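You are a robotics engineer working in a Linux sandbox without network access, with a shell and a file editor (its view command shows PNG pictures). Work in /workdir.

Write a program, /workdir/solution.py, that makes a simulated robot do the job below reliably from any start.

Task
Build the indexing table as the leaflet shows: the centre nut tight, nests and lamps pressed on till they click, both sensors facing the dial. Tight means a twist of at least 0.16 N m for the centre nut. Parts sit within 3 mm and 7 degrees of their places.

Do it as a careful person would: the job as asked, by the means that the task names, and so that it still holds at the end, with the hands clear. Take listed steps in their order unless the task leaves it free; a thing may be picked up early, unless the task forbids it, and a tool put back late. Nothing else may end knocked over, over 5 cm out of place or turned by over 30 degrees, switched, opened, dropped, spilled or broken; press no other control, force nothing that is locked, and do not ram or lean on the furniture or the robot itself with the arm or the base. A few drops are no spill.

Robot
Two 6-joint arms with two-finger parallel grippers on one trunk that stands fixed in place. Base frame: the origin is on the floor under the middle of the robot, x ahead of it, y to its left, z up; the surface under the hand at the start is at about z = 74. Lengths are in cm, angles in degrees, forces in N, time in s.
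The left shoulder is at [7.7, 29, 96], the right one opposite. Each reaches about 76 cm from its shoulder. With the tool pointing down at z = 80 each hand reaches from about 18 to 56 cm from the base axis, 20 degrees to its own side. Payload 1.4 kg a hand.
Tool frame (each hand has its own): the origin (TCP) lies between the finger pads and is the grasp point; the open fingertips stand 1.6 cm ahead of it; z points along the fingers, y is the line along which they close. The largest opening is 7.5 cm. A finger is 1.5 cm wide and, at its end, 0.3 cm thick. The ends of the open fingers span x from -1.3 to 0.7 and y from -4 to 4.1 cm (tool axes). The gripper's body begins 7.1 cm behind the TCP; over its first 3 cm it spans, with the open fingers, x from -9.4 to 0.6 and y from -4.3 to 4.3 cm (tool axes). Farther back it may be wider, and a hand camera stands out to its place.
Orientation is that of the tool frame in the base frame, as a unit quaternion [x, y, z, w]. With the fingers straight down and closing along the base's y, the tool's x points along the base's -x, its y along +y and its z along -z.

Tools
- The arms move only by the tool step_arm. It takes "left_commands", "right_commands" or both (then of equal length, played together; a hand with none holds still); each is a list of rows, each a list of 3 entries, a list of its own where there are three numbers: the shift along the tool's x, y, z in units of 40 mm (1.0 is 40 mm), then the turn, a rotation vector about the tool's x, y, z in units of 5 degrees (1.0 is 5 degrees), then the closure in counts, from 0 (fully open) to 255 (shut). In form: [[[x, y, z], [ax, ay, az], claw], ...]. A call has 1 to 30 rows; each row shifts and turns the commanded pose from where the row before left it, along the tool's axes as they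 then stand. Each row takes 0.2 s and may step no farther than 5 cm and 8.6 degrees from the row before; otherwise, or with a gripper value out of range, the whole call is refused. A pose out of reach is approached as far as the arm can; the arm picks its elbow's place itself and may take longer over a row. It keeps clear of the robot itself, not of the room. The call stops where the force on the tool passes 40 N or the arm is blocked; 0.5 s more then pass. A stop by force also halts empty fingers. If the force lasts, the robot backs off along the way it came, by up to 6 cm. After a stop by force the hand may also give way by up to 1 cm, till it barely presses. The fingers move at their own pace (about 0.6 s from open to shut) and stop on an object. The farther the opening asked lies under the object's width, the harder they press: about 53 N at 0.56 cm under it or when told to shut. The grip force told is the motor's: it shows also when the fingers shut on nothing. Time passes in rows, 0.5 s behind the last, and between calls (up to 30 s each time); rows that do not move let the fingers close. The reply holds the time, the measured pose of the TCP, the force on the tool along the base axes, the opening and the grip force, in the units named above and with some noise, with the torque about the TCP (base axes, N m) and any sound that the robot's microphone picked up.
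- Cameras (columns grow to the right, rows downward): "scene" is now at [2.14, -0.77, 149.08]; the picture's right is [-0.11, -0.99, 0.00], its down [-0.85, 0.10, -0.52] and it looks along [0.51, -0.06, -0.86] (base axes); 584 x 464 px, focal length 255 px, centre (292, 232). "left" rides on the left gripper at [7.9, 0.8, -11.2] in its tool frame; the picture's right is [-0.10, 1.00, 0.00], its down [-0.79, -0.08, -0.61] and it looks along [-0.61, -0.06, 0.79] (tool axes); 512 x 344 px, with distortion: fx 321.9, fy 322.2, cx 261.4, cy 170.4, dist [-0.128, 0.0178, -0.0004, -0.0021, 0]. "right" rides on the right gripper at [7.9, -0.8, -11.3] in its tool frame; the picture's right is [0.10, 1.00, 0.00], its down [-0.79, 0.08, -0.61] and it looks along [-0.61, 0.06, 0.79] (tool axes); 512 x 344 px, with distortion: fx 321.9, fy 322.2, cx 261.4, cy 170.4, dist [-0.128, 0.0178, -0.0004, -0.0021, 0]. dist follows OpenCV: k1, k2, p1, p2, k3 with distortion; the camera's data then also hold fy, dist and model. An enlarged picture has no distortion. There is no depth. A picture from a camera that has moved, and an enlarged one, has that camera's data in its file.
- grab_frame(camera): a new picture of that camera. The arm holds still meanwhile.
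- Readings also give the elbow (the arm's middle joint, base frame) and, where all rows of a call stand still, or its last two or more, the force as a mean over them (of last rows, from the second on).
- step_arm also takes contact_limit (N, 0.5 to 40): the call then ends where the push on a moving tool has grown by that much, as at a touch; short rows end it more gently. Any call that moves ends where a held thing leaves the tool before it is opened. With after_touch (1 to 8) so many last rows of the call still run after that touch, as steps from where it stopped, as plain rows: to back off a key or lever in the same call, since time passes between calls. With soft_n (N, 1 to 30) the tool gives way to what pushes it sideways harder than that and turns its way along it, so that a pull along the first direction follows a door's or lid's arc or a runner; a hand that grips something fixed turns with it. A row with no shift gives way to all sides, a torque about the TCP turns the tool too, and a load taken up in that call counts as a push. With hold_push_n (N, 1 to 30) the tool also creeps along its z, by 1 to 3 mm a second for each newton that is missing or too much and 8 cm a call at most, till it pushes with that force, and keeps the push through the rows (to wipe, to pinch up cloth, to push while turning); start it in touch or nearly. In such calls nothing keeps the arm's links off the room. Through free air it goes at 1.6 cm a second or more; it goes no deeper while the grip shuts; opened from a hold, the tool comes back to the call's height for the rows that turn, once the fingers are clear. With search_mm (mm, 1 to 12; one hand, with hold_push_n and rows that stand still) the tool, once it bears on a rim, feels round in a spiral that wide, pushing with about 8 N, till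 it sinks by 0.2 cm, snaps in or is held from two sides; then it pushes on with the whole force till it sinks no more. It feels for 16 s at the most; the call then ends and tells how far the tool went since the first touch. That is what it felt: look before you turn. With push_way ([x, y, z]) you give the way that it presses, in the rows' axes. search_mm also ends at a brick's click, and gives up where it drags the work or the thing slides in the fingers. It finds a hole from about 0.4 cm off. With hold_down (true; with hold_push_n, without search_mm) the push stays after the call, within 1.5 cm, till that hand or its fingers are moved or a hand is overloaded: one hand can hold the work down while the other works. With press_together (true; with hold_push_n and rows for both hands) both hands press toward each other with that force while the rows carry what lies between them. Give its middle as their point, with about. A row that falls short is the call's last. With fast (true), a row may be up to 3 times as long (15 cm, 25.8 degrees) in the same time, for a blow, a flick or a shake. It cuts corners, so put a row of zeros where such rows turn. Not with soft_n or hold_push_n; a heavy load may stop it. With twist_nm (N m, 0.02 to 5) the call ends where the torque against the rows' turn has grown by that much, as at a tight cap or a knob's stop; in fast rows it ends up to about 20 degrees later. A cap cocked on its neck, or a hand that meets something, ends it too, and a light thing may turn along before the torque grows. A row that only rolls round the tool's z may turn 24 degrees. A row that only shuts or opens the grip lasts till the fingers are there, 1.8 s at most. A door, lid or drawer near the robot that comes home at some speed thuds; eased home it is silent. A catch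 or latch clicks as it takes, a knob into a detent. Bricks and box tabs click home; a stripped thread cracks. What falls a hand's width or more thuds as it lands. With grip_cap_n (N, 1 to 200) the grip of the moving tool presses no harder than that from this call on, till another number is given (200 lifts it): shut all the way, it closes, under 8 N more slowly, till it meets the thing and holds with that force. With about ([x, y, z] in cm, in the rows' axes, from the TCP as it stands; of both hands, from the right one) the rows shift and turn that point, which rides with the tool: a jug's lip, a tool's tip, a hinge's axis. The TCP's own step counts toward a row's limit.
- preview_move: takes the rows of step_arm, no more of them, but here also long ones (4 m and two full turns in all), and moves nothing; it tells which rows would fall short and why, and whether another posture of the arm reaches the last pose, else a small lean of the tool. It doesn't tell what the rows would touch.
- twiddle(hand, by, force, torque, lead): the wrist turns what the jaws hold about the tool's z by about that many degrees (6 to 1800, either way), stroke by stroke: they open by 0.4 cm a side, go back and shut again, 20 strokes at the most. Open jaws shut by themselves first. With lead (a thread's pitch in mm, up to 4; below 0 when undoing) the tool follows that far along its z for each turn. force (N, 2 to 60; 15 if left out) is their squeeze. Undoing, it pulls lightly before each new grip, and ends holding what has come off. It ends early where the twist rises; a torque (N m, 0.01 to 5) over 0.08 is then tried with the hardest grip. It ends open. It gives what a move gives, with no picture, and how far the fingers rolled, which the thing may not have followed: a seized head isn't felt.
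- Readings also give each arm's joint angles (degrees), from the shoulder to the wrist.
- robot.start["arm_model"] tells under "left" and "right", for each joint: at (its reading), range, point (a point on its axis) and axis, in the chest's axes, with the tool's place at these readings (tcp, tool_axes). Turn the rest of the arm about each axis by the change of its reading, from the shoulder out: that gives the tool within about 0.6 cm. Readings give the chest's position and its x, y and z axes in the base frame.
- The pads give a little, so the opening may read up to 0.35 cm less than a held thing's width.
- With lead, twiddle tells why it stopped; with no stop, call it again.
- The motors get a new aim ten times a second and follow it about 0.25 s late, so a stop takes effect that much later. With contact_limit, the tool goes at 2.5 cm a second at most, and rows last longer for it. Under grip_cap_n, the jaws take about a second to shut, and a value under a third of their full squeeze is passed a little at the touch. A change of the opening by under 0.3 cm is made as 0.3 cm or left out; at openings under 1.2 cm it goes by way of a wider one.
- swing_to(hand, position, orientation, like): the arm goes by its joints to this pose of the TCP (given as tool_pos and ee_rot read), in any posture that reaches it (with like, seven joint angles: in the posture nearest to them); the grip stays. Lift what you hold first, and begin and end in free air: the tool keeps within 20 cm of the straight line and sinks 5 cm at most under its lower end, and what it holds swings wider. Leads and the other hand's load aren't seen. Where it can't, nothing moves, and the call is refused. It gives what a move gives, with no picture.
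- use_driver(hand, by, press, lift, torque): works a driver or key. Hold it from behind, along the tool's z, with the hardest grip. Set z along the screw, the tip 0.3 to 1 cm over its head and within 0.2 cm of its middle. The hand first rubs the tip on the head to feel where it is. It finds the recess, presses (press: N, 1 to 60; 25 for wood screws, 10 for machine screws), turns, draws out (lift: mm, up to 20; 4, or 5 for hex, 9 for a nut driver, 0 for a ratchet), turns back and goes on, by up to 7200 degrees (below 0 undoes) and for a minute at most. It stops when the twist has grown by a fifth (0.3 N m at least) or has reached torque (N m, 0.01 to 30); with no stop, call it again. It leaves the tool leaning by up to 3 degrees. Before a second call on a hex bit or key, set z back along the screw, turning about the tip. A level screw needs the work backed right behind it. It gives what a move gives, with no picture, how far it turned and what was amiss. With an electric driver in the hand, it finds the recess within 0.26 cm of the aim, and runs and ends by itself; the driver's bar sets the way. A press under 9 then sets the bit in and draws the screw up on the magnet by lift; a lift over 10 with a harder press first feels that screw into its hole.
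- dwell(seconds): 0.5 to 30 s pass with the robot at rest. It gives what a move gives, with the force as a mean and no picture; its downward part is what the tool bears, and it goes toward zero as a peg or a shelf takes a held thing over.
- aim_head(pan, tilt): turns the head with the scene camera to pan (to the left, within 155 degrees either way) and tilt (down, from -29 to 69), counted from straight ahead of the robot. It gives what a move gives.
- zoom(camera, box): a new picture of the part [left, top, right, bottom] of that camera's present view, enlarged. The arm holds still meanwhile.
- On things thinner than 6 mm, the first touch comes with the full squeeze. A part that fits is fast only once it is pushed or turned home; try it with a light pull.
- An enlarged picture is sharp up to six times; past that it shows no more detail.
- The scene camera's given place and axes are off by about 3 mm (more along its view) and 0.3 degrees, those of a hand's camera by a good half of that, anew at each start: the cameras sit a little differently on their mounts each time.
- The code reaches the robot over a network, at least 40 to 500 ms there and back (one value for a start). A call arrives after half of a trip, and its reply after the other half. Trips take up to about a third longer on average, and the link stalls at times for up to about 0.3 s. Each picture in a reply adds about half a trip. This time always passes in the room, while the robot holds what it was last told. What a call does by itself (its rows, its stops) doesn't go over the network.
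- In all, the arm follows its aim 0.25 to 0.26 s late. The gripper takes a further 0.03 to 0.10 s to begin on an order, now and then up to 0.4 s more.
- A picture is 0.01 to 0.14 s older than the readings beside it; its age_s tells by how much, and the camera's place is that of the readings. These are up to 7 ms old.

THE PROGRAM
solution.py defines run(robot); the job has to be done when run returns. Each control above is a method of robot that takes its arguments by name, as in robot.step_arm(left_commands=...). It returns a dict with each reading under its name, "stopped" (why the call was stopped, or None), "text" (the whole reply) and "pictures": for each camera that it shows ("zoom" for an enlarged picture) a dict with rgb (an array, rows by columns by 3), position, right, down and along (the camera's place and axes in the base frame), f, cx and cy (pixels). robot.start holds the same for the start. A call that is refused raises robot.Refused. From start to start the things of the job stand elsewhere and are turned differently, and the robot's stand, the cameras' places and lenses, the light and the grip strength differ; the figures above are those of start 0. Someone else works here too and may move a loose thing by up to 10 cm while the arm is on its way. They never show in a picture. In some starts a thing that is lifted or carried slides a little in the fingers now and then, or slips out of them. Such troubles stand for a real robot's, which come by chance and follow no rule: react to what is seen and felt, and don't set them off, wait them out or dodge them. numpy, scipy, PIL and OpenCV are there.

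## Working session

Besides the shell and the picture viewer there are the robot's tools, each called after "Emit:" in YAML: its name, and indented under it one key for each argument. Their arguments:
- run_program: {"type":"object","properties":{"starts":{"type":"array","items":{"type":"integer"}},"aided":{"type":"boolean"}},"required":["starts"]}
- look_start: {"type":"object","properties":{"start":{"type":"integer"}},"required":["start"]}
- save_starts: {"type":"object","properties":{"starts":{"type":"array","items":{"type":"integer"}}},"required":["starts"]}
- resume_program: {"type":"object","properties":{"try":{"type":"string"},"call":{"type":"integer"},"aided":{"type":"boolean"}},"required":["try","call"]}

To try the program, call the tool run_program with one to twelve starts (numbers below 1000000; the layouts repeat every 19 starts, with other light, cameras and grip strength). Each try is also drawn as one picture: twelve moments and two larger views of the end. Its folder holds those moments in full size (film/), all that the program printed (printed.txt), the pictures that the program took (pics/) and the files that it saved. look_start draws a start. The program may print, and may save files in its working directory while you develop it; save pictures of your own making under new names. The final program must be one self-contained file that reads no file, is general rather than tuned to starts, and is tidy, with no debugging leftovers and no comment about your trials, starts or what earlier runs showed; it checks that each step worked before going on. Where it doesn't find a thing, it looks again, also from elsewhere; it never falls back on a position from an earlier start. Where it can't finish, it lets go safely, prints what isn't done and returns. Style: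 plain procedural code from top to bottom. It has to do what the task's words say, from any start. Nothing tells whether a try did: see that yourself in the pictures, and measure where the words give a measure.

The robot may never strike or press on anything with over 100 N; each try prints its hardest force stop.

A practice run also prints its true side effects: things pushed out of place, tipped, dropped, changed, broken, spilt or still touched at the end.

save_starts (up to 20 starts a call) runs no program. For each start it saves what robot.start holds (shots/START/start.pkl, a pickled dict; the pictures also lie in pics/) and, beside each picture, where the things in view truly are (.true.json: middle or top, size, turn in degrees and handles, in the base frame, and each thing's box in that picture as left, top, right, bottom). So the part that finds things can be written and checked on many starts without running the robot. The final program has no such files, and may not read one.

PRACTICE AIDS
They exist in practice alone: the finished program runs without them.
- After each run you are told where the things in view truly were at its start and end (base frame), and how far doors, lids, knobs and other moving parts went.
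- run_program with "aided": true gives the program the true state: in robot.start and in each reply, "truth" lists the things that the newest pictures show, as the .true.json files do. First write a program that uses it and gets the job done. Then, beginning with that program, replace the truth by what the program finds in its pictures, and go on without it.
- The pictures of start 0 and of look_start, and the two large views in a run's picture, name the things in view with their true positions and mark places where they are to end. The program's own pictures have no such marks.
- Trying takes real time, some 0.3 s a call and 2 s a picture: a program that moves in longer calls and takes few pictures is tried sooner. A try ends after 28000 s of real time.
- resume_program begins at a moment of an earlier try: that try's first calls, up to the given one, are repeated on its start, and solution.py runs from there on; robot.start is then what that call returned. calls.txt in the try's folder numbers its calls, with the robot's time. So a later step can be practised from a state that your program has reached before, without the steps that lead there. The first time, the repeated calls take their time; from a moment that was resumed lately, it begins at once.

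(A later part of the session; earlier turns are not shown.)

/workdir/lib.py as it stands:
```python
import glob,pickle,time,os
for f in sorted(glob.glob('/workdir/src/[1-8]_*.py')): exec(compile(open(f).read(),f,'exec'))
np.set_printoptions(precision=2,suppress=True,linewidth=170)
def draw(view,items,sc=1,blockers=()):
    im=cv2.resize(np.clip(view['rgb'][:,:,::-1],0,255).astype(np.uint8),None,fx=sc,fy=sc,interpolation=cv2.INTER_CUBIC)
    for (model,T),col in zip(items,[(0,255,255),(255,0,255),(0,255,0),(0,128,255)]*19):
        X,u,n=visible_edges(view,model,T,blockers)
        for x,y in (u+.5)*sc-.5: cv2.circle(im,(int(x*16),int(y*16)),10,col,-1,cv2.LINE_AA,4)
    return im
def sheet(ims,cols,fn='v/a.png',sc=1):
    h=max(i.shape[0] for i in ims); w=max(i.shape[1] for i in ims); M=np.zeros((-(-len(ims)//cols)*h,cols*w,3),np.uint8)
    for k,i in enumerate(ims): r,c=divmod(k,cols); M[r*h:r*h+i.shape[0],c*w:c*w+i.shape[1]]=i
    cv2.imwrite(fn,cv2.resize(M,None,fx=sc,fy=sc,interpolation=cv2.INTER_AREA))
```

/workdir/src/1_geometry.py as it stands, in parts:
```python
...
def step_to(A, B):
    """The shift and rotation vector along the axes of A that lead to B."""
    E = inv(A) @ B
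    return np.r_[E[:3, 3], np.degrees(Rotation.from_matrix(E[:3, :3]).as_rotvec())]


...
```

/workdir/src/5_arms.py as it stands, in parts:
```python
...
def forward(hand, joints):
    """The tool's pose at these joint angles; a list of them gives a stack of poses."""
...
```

```bash
cd /workdir && grep -v "   fit" runs/013_start0/log.txt | cut -c1-900 | tail -90; cat > t9.py <<'E'
from lib import *
D=pickle.load(open('runs/013_start0/press.pkl','rb'))
def jac(q):
    T=forward('left',q); J=[]
    for j in range(6):
        d=np.zeros(6); d[j]=1e-3; s=step_to(T,forward('left',q+d))/1e-3
        J.append(np.r_[T[:3,:3]@s[:3]/100/np.radians(1),T[:3,:3]@s[3:]])
    return np.array(J).T
X=[];Y=[]
for tag,aim,q,F,M,mF,st in D:
    tau=jac(q).T@np.r_[F,M]
    if tag.startswith('grip') or tag=='press': X.append(aim-q);Y.append(tau)
    print(tag,aim-q,tau,F)
X=np.array(X);Y=np.array(Y)
for j in range(6):
    p=np.polyfit(X[:,j],Y[:,j],1); print(j,'Nm/deg',p,'Nm/rad',-p[0]*57.3,'res',np.std(Y[:,j]-np.polyval(p,X[:,j])))
E
python3 t9.py
```

```text
left_joint angles: [34.9, 32.2, 0.0, 112.5, 9.4, 92.7, 2.4]
left_elbow: [19.2, 20.81, 118.3]
right_tool_pos: [13.96, -58.37, 101.03]
right_ee_rot: [0.502, 0.865, 0.002, 0.001]
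right_wrist_force: [0.0, 0.5, -0.3]
right_mean force: [-0.26, 0.4, -0.18]
right_torque: [-0.01, 0.03, -0.02]
right_finger_gap: 7.5
right_finger_force: 0.0
right_joint angles: [-72.6, 14.9, 0.0, 80.8, 84.3, 89.8, -12.4]
right_elbow: [8.6, -38.41, 121.5]
left joints allow a turn about the tool's z of: [120.0, -120.0]
chest position: [-0.03, -0.01, 96.0]
chest axes: [[1.0, 0.0, 0.0003], [0.0, 1.0, -0.0001], [-0.0003, 0.0001, 1.0]]
head pan, tilt: [-0.1, 57.9]
[91 120] hp aim now - aim before [ 1.75 -0.07  3.53  0.13  0.15 -0.2 ] world [-0.04  0.08 -3.93]
[92 121] swung rel [-1.14 -0.09 -1.46 -0.06 -1.05  0.36] world [ 0.31 -0.29  1.81] lag [-0.11  0.51  0.41 -0.31 -0.16  0.15] F [0.  0.5 1.2]
[92 121] orque: [-0.01, -0.02, 0.04]
right_finger_gap: 7.5
right_finger_force: 0.1
right_joint angles: [-72.6, 14.9, 0.0, 80.8, 84.3, 89.8, -12.4]
right_elbow: [8.6, -38.41, 121.5]
chest position: [-0.0, -0.01, 96.0]
chest axes: [[1.0, 0.0, 0.0], [0.0, 1.0, 0.0], [0.0, 0.0, 1.0]]
head pan, tilt: [-0.1, 57.9]
[93 125] hold_push25 rel [-0.4  -0.09  0.22 -0.06 -1.19  0.36] world [ 0.35 -0.31 -0.03] lag [-0.18 -2.05 -0.7   3.48 -0.16  0.08] F [-10.3   6.3  26.4]
[93 125] 8, 0.37, -0.12]
right_torque: [-0.03, -0.02, 0.01]
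right_finger_gap: 7.5
right_finger_force: 0.0
right_joint angles: [-72.6, 14.9, 0.0, 80.8, 84.3, 89.8, -12.4]
right_elbow: [8.6, -38.41, 121.5]
left joints allow a turn about the tool's z of: [120.0, -120.0]
chest position: [-0.05, 0.0, 96.0]
chest axes: [[1.0, 0.0, 0.0006], [0.0, 1.0, -0.0001], [-0.0006, 0.0001, 1.0]]
head pan, tilt: [-0.1, 57.9]
[94 126] after rel [-0.4  -0.09  0.22 -0.06 -1.19  0.36] world [ 0.35 -0.31 -0.03] lag [-0.18 -2.05 -0.7   3.48 -0.16  0.08] F [-8.9  7.  26.4]
[96 129] hp25 aim now - aim before [ 1.74 -0.11  4.62  0.2  -0.91 -0.17] world [ 0.35 -0.17 -4.93]
[97 129] swung rel [ 0.03 -0.04 -0.58 -0.19  0.55  0.53] world [-0.25  0.1   0.51] lag [-0.04 -1.   -0.34  0.31 -0.12  0.01] F [ 0.5 -0.3 -0.8]
[97 129] _torque: [0.0, 0.02, -0.01]
right_finger_gap: 7.5
right_finger_force: 0.1
right_joint angles: [-72.7, 14.9, 0.0, 80.8, 84.3, 89.8, -12.4]
right_elbow: [8.6, -38.41, 121.5]
chest position: [-0.0, -0.01, 96.0]
chest axes: [[1.0, 0.0, 0.0], [0.0, 1.0, 0.0], [0.0, 0.0, 1.0]]
head pan, tilt: [-0.1, 57.9]
[98 132]    step_arm l 12 {'contact_limit': 6} F [0.7, -1.3, 0.6] gap 0.0 41.1 stopped in row 9 (left hand): the force on the tool changed by as much as was asked; the commanded pose now lies on the row's line, as far along as the tool got {'stopped in row 9 (left hand)': "the force on the tool changed by as much as was asked; the commanded pose now lies on the row's line, as far along as the tool got"}
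[98 132] contact rel [-0.46 -0.09  0.03 -0.09 -1.19  0.39] world [ 0.32 -0.29  0.17] lag [-0.11 -1.72 -0.68  3.12 -0.13  0.14] F [ 0.7 -1.3  0.6]
[98 132] 89.8, -12.4]
right_elbow: [8.6, -38.41, 121.5]
left joints allow a turn about the tool's z of: [120.0, -120.0]
chest position: [-0.0, -0.01, 96.0]
chest axes: [[1.0, 0.0, 0.0], [0.0, 1.0, 0.0], [0.0, 0.0, 1.0]]
head pan, tilt: [-0.1, 57.9]
stopped in row 9 (left hand): the force on the tool changed by as much as was asked; the commanded pose now lies on the row's line, as far along as the tool got
[100 134] cl aim now - aim before [ 0.35  0.04  1.11  0.16 -0.23 -0.13] world [ 0.17 -0.02 -1.15]
[101 135] swung rel [-1.01 -0.09 -1.47 -0.06 -0.83  0.53] world [ 0.21 -0.22  1.76] lag [-0.09  0.53  0.3  -0.45 -0.27 -0.02] F [ 0.1 -0.1  0.2]
[101 135] torque: [0.03, -0.04, 0.02]
right_finger_gap: 7.5
right_finger_force: 0.2
right_joint angles: [-72.6, 14.9, 0.0, 80.8, 84.3, 89.8, -12.4]
right_elbow: [8.6, -38.41, 121.5]
chest position: [-0.0, -0.01, 96.0]
chest axes: [[1.0, 0.0, 0.0], [0.0, 1.0, 0.0], [0.0, 0.0, 1.0]]
head pan, tilt: [-0.1, 57.9]
[102 153]    step_arm l 5 {'hold_push_n': 15, 'push_way': [0.4129747284339885, -0.004938152264169605, 0.9107290971123573], 'search_mm': 3} F [-1.9, 1.0, 7.8] gap 0.0 40.8  {'the left tool went since the first touch': [0.03, -0.01, 0.0]}
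[102 153] search rel [-0.43 -0.03  0.09 -0.   -3.    1.25] world [ 0.35 -0.23  0.1 ] lag [-0.09 -0.93 -2.96  6.43 -0.13 -0.87] F [-1.9  1.   7.8]
[102 153] force: [0.3, 0.2, -0.1]
right_mean force: [0.03, -0.04, 0.02]
right_torque: [0.02, 0.01, 0.01]
right_finger_gap: 7.5
right_finger_force: 0.1
right_joint angles: [-72.6, 14.9, 0.0, 80.8, 84.3, 89.8, -12.4]
right_elbow: [8.6, -38.41, 121.5]
left joints allow a turn about the tool's z of: [120.0, -120.0]
the left tool went since the first touch: [0.03, -0.01, 0.0]
chest position: [-0.01, -0.01, 96.0]
chest axes: [[1.0, 0.0, 0.0001], [0.0, 1.0, 0.0], [-0.0001, 0.0, 1.0]]
head pan, tilt: [-0.1, 57.9]
[104 155] se aim now - aim before [ 2.11  0.03  2.25 -0.13  0.16 -0.02] world [-0.75  0.6  -2.94]
[105 156] swung rel [-0.16 -0.03 -1.34 -0.36  0.24  0.65] world [-0.38  0.18  1.28] lag [ 0.07  0.48 -0.68 -0.53  0.11 -0.08] F [-1.1  0.1  0.2]
[105 156] t_torque: [-0.01, 0.0, 0.0]
right_finger_gap: 7.5
right_finger_force: 0.1
right_joint angles: [-72.6, 14.9, 0.0, 80.8, 84.3, 89.8, -12.4]
right_elbow: [8.6, -38.41, 121.5]
chest position: [-0.0, -0.01, 96.0]
chest axes: [[1.0, 0.0, 0.0], [0.0, 1.0, 0.0], [0.0, 0.0, 1.0]]
head pan, tilt: [-0.1, 57.9]
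grip0 [ 0.24 -0.68 -0.36  0.33 -0.3  -0.42] [-0.4   0.07  0.54  0.41  0.11  0.04] [-3.2, 1.4, -0.1]
grip0 [ 0.92 -0.67 -0.35  0.31 -0.3  -0.35] [-1.02 -0.4  -0.62 -0.48  0.17  0.04] [0.6, -2.7, 0.3]
grip0 [-0.2  -0.81 -0.06  0.03 -0.31 -0.44] [ 0.42 -0.    0.16  0.03  0.04  0.06] [-0.7, 1.7, -0.3]
grip0 [-0.85 -0.61 -0.43  0.31 -0.26 -0.34] [ 1.19 -0.02 -0.63 -0.62 -0.07  0.07] [4.4, -0.1, -0.4]
grip0 [-1.54 -0.62 -0.4   0.29 -0.25 -0.32] [ 1.57 -0.08  0.06  0.09  0.13  0.09] [1.4, 3.1, 0.2]
grip0 [-0.2  -0.81 -0.07  0.05 -0.31 -0.44] [ 0.28  0.08  0.47  0.48 -0.01  0.03] [-1.5, 1.8, 0.3]
grip1 [-0.2   0.05 -0.08  0.05 -0.2  -0.45] [ 0.3  -0.1  -0.03  0.07 -0.01  0.06] [0.5, 0.5, 0.4]
grip1 [-0.17  0.96 -0.15  0.12 -0.2  -0.42] [-0.15 -0.97 -0.25  0.16  0.18  0.04] [-1.8, 1.1, 1.9]
grip1 [-0.17 -0.79 -0.13  0.06 -0.21 -0.56] [-0.25 -0.08 -0.69 -0.58  0.13  0.01] [3.1, -2.7, -0.1]
grip1 [-0.19 -1.49 -0.42  0.29 -0.28 -0.57] [ 0.22  1.08 -0.13 -0.76  0.04  0.01] [3.4, -1.8, -3.0]
grip1 [-0.23 -2.51 -0.07  0.06 -0.28 -0.47] [ 0.13  2.22  0.77 -0.49  0.03  0.05] [1.8, -0.8, -5.3]
grip1 [-0.13 -0.9   0.09 -0.06 -0.19 -0.38] [ 0.1  -0.38 -0.6  -0.52  0.13  0.01] [1.5, -0.7, 0.1]
grip2 [-0.15 -0.79  0.86  0.06 -0.2  -0.4 ] [-0.26 -0.01 -0.69 -0.6   0.19  0.03] [3.4, -2.9, -0.2]
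grip2 [-0.12 -0.58  1.4   0.42 -0.15 -0.41] [ 0.21 -0.55 -0.79 -0.5  -0.    0.08] [2.7, -1.2, 0.8]
grip2 [-0.14 -0.48 -0.71  0.59 -0.23 -0.43] [ 0.52  0.28  0.81  0.54 -0.01  0.07] [-2.9, 3.5, -0.5]
grip2 [-0.18 -0.71 -1.25  0.24 -0.27 -0.45] [0.44 0.55 0.7  0.37 0.01 0.07] [-1.5, 2.3, -1.0]
grip2 [-0.17 -0.97 -1.68 -0.22 -0.2  -0.42] [ 0.58  0.14  0.14 -0.01 -0.06  0.15] [0.2, 1.6, -0.5]
grip2 [-0.15 -0.83 -0.04  0.01 -0.21 -0.54] [-0.12 -0.15 -0.77 -0.66  0.11  0.03] [3.3, -2.5, -0.1]
grip3 [-0.11 -0.74 -0.22  2.05 -0.09 -0.51] [ 0.92 -0.09 -0.21 -0.06 -0.15  0.11] [2.3, 0.8, 0.4]
grip3 [-0.21 -0.93  0.16  3.42 -0.26 -0.56] [ 0.18 -0.4  -0.53 -0.5   0.02  0.13] [1.1, 0.0, 0.0]
grip3 [-0.18 -0.82 -0.06  0.02 -0.21 -0.57] [ 0.11  0.08 -0.48 -0.51  0.06  0.08] [2.8, -1.5, -0.5]
grip3 [-0.19 -0.75 -0.19 -1.78 -0.28 -0.58] [ 0.19  0.07 -0.47 -0.47  0.06  0.07] [2.9, -1.4, -0.4]
grip3 [-0.18 -0.7  -0.28 -3.64 -0.23 -0.43] [ 0.51  0.   -0.15 -0.06 -0.02  0.11] [1.8, 0.2, 0.2]
grip3 [-0.19 -0.63 -0.43  0.35 -0.28 -0.58] [ 0.54  0.54  1.21  0.85 -0.05  0.08] [-4.0, 4.3, -0.7]
grip4 [-0.17 -0.74 -0.22  0.22  1.47 -0.53] [ 0.22  0.63  1.02  0.64 -0.11  0.13] [-3.1, 3.0, -1.0]
grip4 [-0.16 -0.87  0.01  0.03  3.31 -0.62] [ 0.24  0.36  1.17  0.97 -0.32  0.1 ] [-4.4, 3.8, -0.1]
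grip4 [-0.13 -0.91  0.12 -0.07 -0.2  -0.52] [ 0.25 -0.18  0.01 -0.    0.05  0.13] [-0.5, 1.3, 0.1]
grip4 [-0.18 -0.77 -0.16  0.13 -2.07 -0.59] [ 0.33 -0.54 -0.93 -0.75  0.16  0.08] [3.1, -1.1, 0.3]
grip4 [-0.21 -0.76 -0.18  0.14 -4.07 -0.61] [-0.13 -0.16 -0.67 -0.65  0.57  0.05] [2.5, -1.7, -0.3]
grip4 [-0.16 -0.69 -0.3   0.22 -0.16 -0.42] [-0.08 -0.13 -0.98 -0.88  0.14  0.09] [4.5, -3.1, -0.3]
grip5 [-0.19 -0.66 -0.35  0.3  -0.3   2.21] [ 0.44 -0.58 -1.06 -0.89  0.03 -0.35] [3.1, -1.9, 0.2]
grip5 [-0.19 -0.72 -0.29  0.29 -0.73  3.21] [ 0.27  0.61  0.83  0.6   0.09 -0.43] [-2.2, 1.2, -0.6]
grip5 [-0.18 -0.6  -0.48  0.45 -0.66 -2.32] [ 0.15 -0.42 -0.8  -0.63  0.15  0.38] [3.2, -0.9, 0.3]
grip5 [-0.2  -0.96  0.18 -0.11 -0.55 -4.51] [ 0.55  0.92  1.24  0.9  -0.05  0.66] [-1.6, 4.0, -0.9]
grip5 [-0.19 -0.66 -0.31  0.29 -0.01 -5.15] [ 0.58 -0.28 -0.84 -0.75 -0.12  0.78] [4.6, 0.0, -0.1]
grip5 [-0.2  -0.82 -0.04  0.08 -0.07  0.6 ] [ 0.31 -0.19  0.16  0.18  0.02 -0.04] [-1.3, 1.6, 0.3]
press [-0.26  0.71  0.32 -0.23 -0.38  0.16] [ 0.13 -0.32 -0.2  -0.02 -0.06  0.04] [0.2, 0.3, 0.9]
press [-0.21  0.5   0.2  -0.04 -0.31  0.09] [ 0.31 -0.09 -0.02  0.04 -0.11 -0.  ] [0.3, 0.6, 0.4]
press [-0.19  1.1   0.37 -0.81 -0.3   0.11] [-0.01 -1.61 -0.91 -0.16  0.03 -0.03] [-0.4, 0.2, 4.3]
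press [-0.15  1.77  0.63 -1.81 -0.18  0.15] [ 0.49 -2.34 -0.78  0.19 -0.21  0.04] [-1.4, 2.3, 7.2]
press [-0.19  2.45  0.9  -2.76 -0.19  0.12] [ 0.61 -3.28 -0.73  0.51 -0.24  0.04] [-3.1, 3.8, 10.6]
press [-0.15  3.27  0.89 -3.44 -0.14  0.11] [ 0.19 -5.21 -1.43  0.6  -0.14  0.02] [-5.2, 4.0, 16.4]
press [-0.14  3.95  1.18 -4.54 -0.17  0.15] [ 0.08 -5.68 -1.42  0.76 -0.07 -0.05] [-6.3, 4.3, 18.1]
press [-0.17  5.46  1.38 -6.24 -0.18  0.13] [ 0.19 -7.62 -1.61  1.22 -0.17  0.05] [-9.1, 6.7, 24.7]
press [-0.16  2.52  0.71 -2.51 -0.15  0.1 ] [ 0.07 -4.22 -1.37  0.35 -0.04  0.01] [-3.7, 2.7, 13.0]
press [-0.13  1.13  0.31 -0.72 -0.14  0.12] [ 0.67 -1.74 -0.42  0.23 -0.25  0.06] [-1.1, 2.7, 5.5]
press [-0.21 -1.12 -0.42  0.45 -0.28  0.11] [ 0.01  0.49  0.55  0.25  0.03 -0.04] [-0.7, 0.4, -0.9]
plainup [-0.16  4.24  2.55 -7.51 -0.29  0.01] [ 0.28  0.54  0.3  -0.01 -0.08  0.  ] [0.6, 0.4, -1.6]
plaindn [-0.16  5.72  3.33 -7.91 -0.26  0.08] [ 0.09 -0.36 -0.2  -0.01 -0.04 -0.03] [-0.1, 0.2, 1.0]
hp [-0.09 -1.87 -0.75  3.34 -0.12  0.16] [ 0.34 -5.08 -1.28  0.68 -0.18  0.05] [-5.2, 4.5, 16.2]
hpup [-0.06 -0.76 -0.46 -0.18 -0.1   0.14] [ 0.06  0.53  0.21 -0.06 -0.01 -0.  ] [0.4, -0.1, -1.7]
hpdn [-0.23  1.08  0.41 -0.36 -0.29  0.02] [ 0.06 -0.92 -1.07 -0.48 -0.03 -0.01] [1.4, -0.8, 1.7]
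hp [-0.18 -2.05 -0.7   3.48 -0.16  0.08] [-0.2  -8.14 -1.71  1.3  -0.03  0.  ] [-10.3, 6.3, 26.4]
hp25up [-0.16 -1.77 -0.65  3.14 -0.17 -0.01] [-0.43 -0.16 -0.03  0.02  0.14 -0.03] [-0.8, -0.7, 0.5]
hp25dn [-0.18 -1.11 -0.49  2.73 -0.29 -0.05] [ 0.28 -0.34 -0.22 -0.05 -0.1   0.04] [0.4, 0.6, 0.9]
cl [-0.11 -1.72 -0.68  3.12 -0.13  0.14] [-0.29 -0.4  -0.61 -0.28  0.13 -0.04] [0.7, -1.3, 0.6]
clup [-0.26  2.7   1.93 -5.24 -0.3  -0.1 ] [ 0.04  0.26 -0.05 -0.18 -0.01  0.02] [0.7, -0.3, -1.1]
cldn [-0.14  4.28  2.54 -5.73 -0.17 -0.03] [-0.12 -0.61 -0.3   0.03  0.05 -0.01] [-0.5, 0.0, 1.8]
se [-0.09 -0.93 -2.96  6.43 -0.13 -0.87] [-0.04 -2.68 -1.13 -0.03 -0.04 -0.05] [-1.9, 1.0, 7.8]
seup [-0.09  2.25 -2.39 -0.96  0.09  0.03] [-0.03  0.54  0.42  0.11 -0.01  0.03] [-0.2, 0.1, -1.4]
sedn [ 0.01  3.74 -1.21 -1.76  0.12 -0.05] [ 0.06 -0.48 -0.46 -0.17 -0.07  0.04] [0.5, -0.1, 1.1]
0 Nm/deg [-1.09  0.05] Nm/rad 62.326630150840806 res 0.2548131404216178
1 Nm/deg [-1.16 -0.76] Nm/rad 66.46217940956166 res 0.48638771282420123
2 Nm/deg [-0.64 -0.25] Nm/rad 36.95407566507022 res 0.6367370607612506
3 Nm/deg [-0.15 -0.08] Nm/rad 8.618160389866345 res 0.5003189262363028
4 Nm/deg [-0.12 -0.02] Nm/rad 6.6058067730689 res 0.10587719559539213
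5 Nm/deg [-0.14  0.01] Nm/rad 8.307488310307823 res 0.038200603443457215
```

```bash
cd /workdir && grep -v "   fit" runs/013_start0/log.txt | cut -c1-700 | head -24
```

```text
[12 7] base [45.66  1.96 76.6 ] 20
[23 29] checkpoint cal call 23
[69 90]    preview_move l 1  F None gap None None  {'every row is in reach': ''}
[69 90] every row is in reach
[69 90] {'stopped': None, 'every row is in reach': '', 'pictures': {}}
[74 96] before rel [-0.68  0.   -0.93 -0.13 -0.21  0.04] world [ 0.19 -0.11  1.13] lag [-0.21 -0.53  0.46 -0.17 -0.21  0.26] F [ 2.7 -2.  -0.2]
[75 98] z-1.0 rel [-0.81 -0.03 -0.63  0.   -1.24  0.11] world [ 0.39 -0.26  0.92] lag [-0.26  0.71  0.32 -0.23 -0.38  0.16] F [0.2 0.3 0.9]
[76 99] z-1.5 rel [-0.47 -0.02 -0.05 -0.01 -1.11  0.19] world [ 0.34 -0.22  0.24] lag [-0.21  0.5   0.2  -0.04 -0.31  0.09] F [0.3 0.6 0.4]
[77 101] z-2.0 rel [-0.42 -0.04  0.04  0.   -1.11  0.21] world [ 0.33 -0.23  0.14] lag [-0.19  1.1   0.37 -0.81 -0.3   0.11] F [-0.4  0.2  4.3]
[78 102] z-2.5 rel [-0.41 -0.03  0.07 -0.09 -1.05  0.25] world [ 0.33 -0.23  0.11] lag [-0.15  1.77  0.63 -1.81 -0.18  0.15] F [-1.4  2.3  7.2]
[79 104] z-3.0 rel [-0.43 -0.03  0.1  -0.09 -1.06  0.25] world [ 0.36 -0.24  0.09] lag [-0.19  2.45  0.9  -2.76 -0.19  0.12] F [-3.1  3.8 10.6]
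[80 105] z-3.5 rel [-0.42 -0.03  0.12 -0.11 -1.19  0.25] world [ 0.36 -0.24  0.07] lag [-0.15  3.27  0.89 -3.44 -0.14  0.11] F [-5.2  4.  16.4]
[81 106] z-4.0 rel [-0.4  -0.03  0.14 -0.12 -1.06  0.25] world [ 0.35 -0.24  0.04] lag [-0.14  3.95  1.18 -4.54 -0.17  0.15] F [-6.3  4.3 18.1]
[82 108] z-5.0 rel [-0.38 -0.03  0.21 -0.12 -1.06  0.25] world [ 0.36 -0.24 -0.03] lag [-0.17  5.46  1.38 -6.24 -0.18  0.13] F [-9.1  6.7 24.7]
[83 109] z-3.0 rel [-0.42 -0.03  0.1  -0.11 -1.19  0.25] world [ 0.35 -0.24  0.08] lag [-0.16  2.52  0.71 -2.51 -0.15  0.1 ] F [-3.7  2.7 13. ]
[84 111] z-2.0 rel [-0.44 -0.04  0.04 -0.11 -1.19  0.26] world [ 0.34 -0.24  0.15] lag [-0.13  1.13  0.31 -0.72 -0.14  0.12] F [-1.1  2.7  5.5]
[85 112] z0.0 rel [ 0.09 -0.   -0.5  -0.17  0.61  0.31] world [-0.26  0.15  0.42] lag [-0.21 -1.12 -0.42  0.45 -0.28  0.11] F [-0.7  0.4 -0.9]
[87 114] plain aim now - aim before [-0.01  0.03  0.04  0.22 -0.19 -0.2 ] world [ 0.04  0.01 -0.03]
[88 115] swung rel [-0.99 -0.04 -1.46 -0.08 -0.82  0.35] world [ 0.23 -0.17  1.74] lag [-0.17  0.52  0.28 -0.42 -0.28  0.05] F [-0.5  0.7  1.1]
[88 115] _torque: [-0.03, 0.0, 0.01]
right_finger_gap: 7.5
right_finger_force: 0.2
right_joint angles: [-72.6, 14.9, 0.0, 80.8, 84.3, 89.8, -12.4]
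right_elbow: [8.6, -38.41, 121.5]
```

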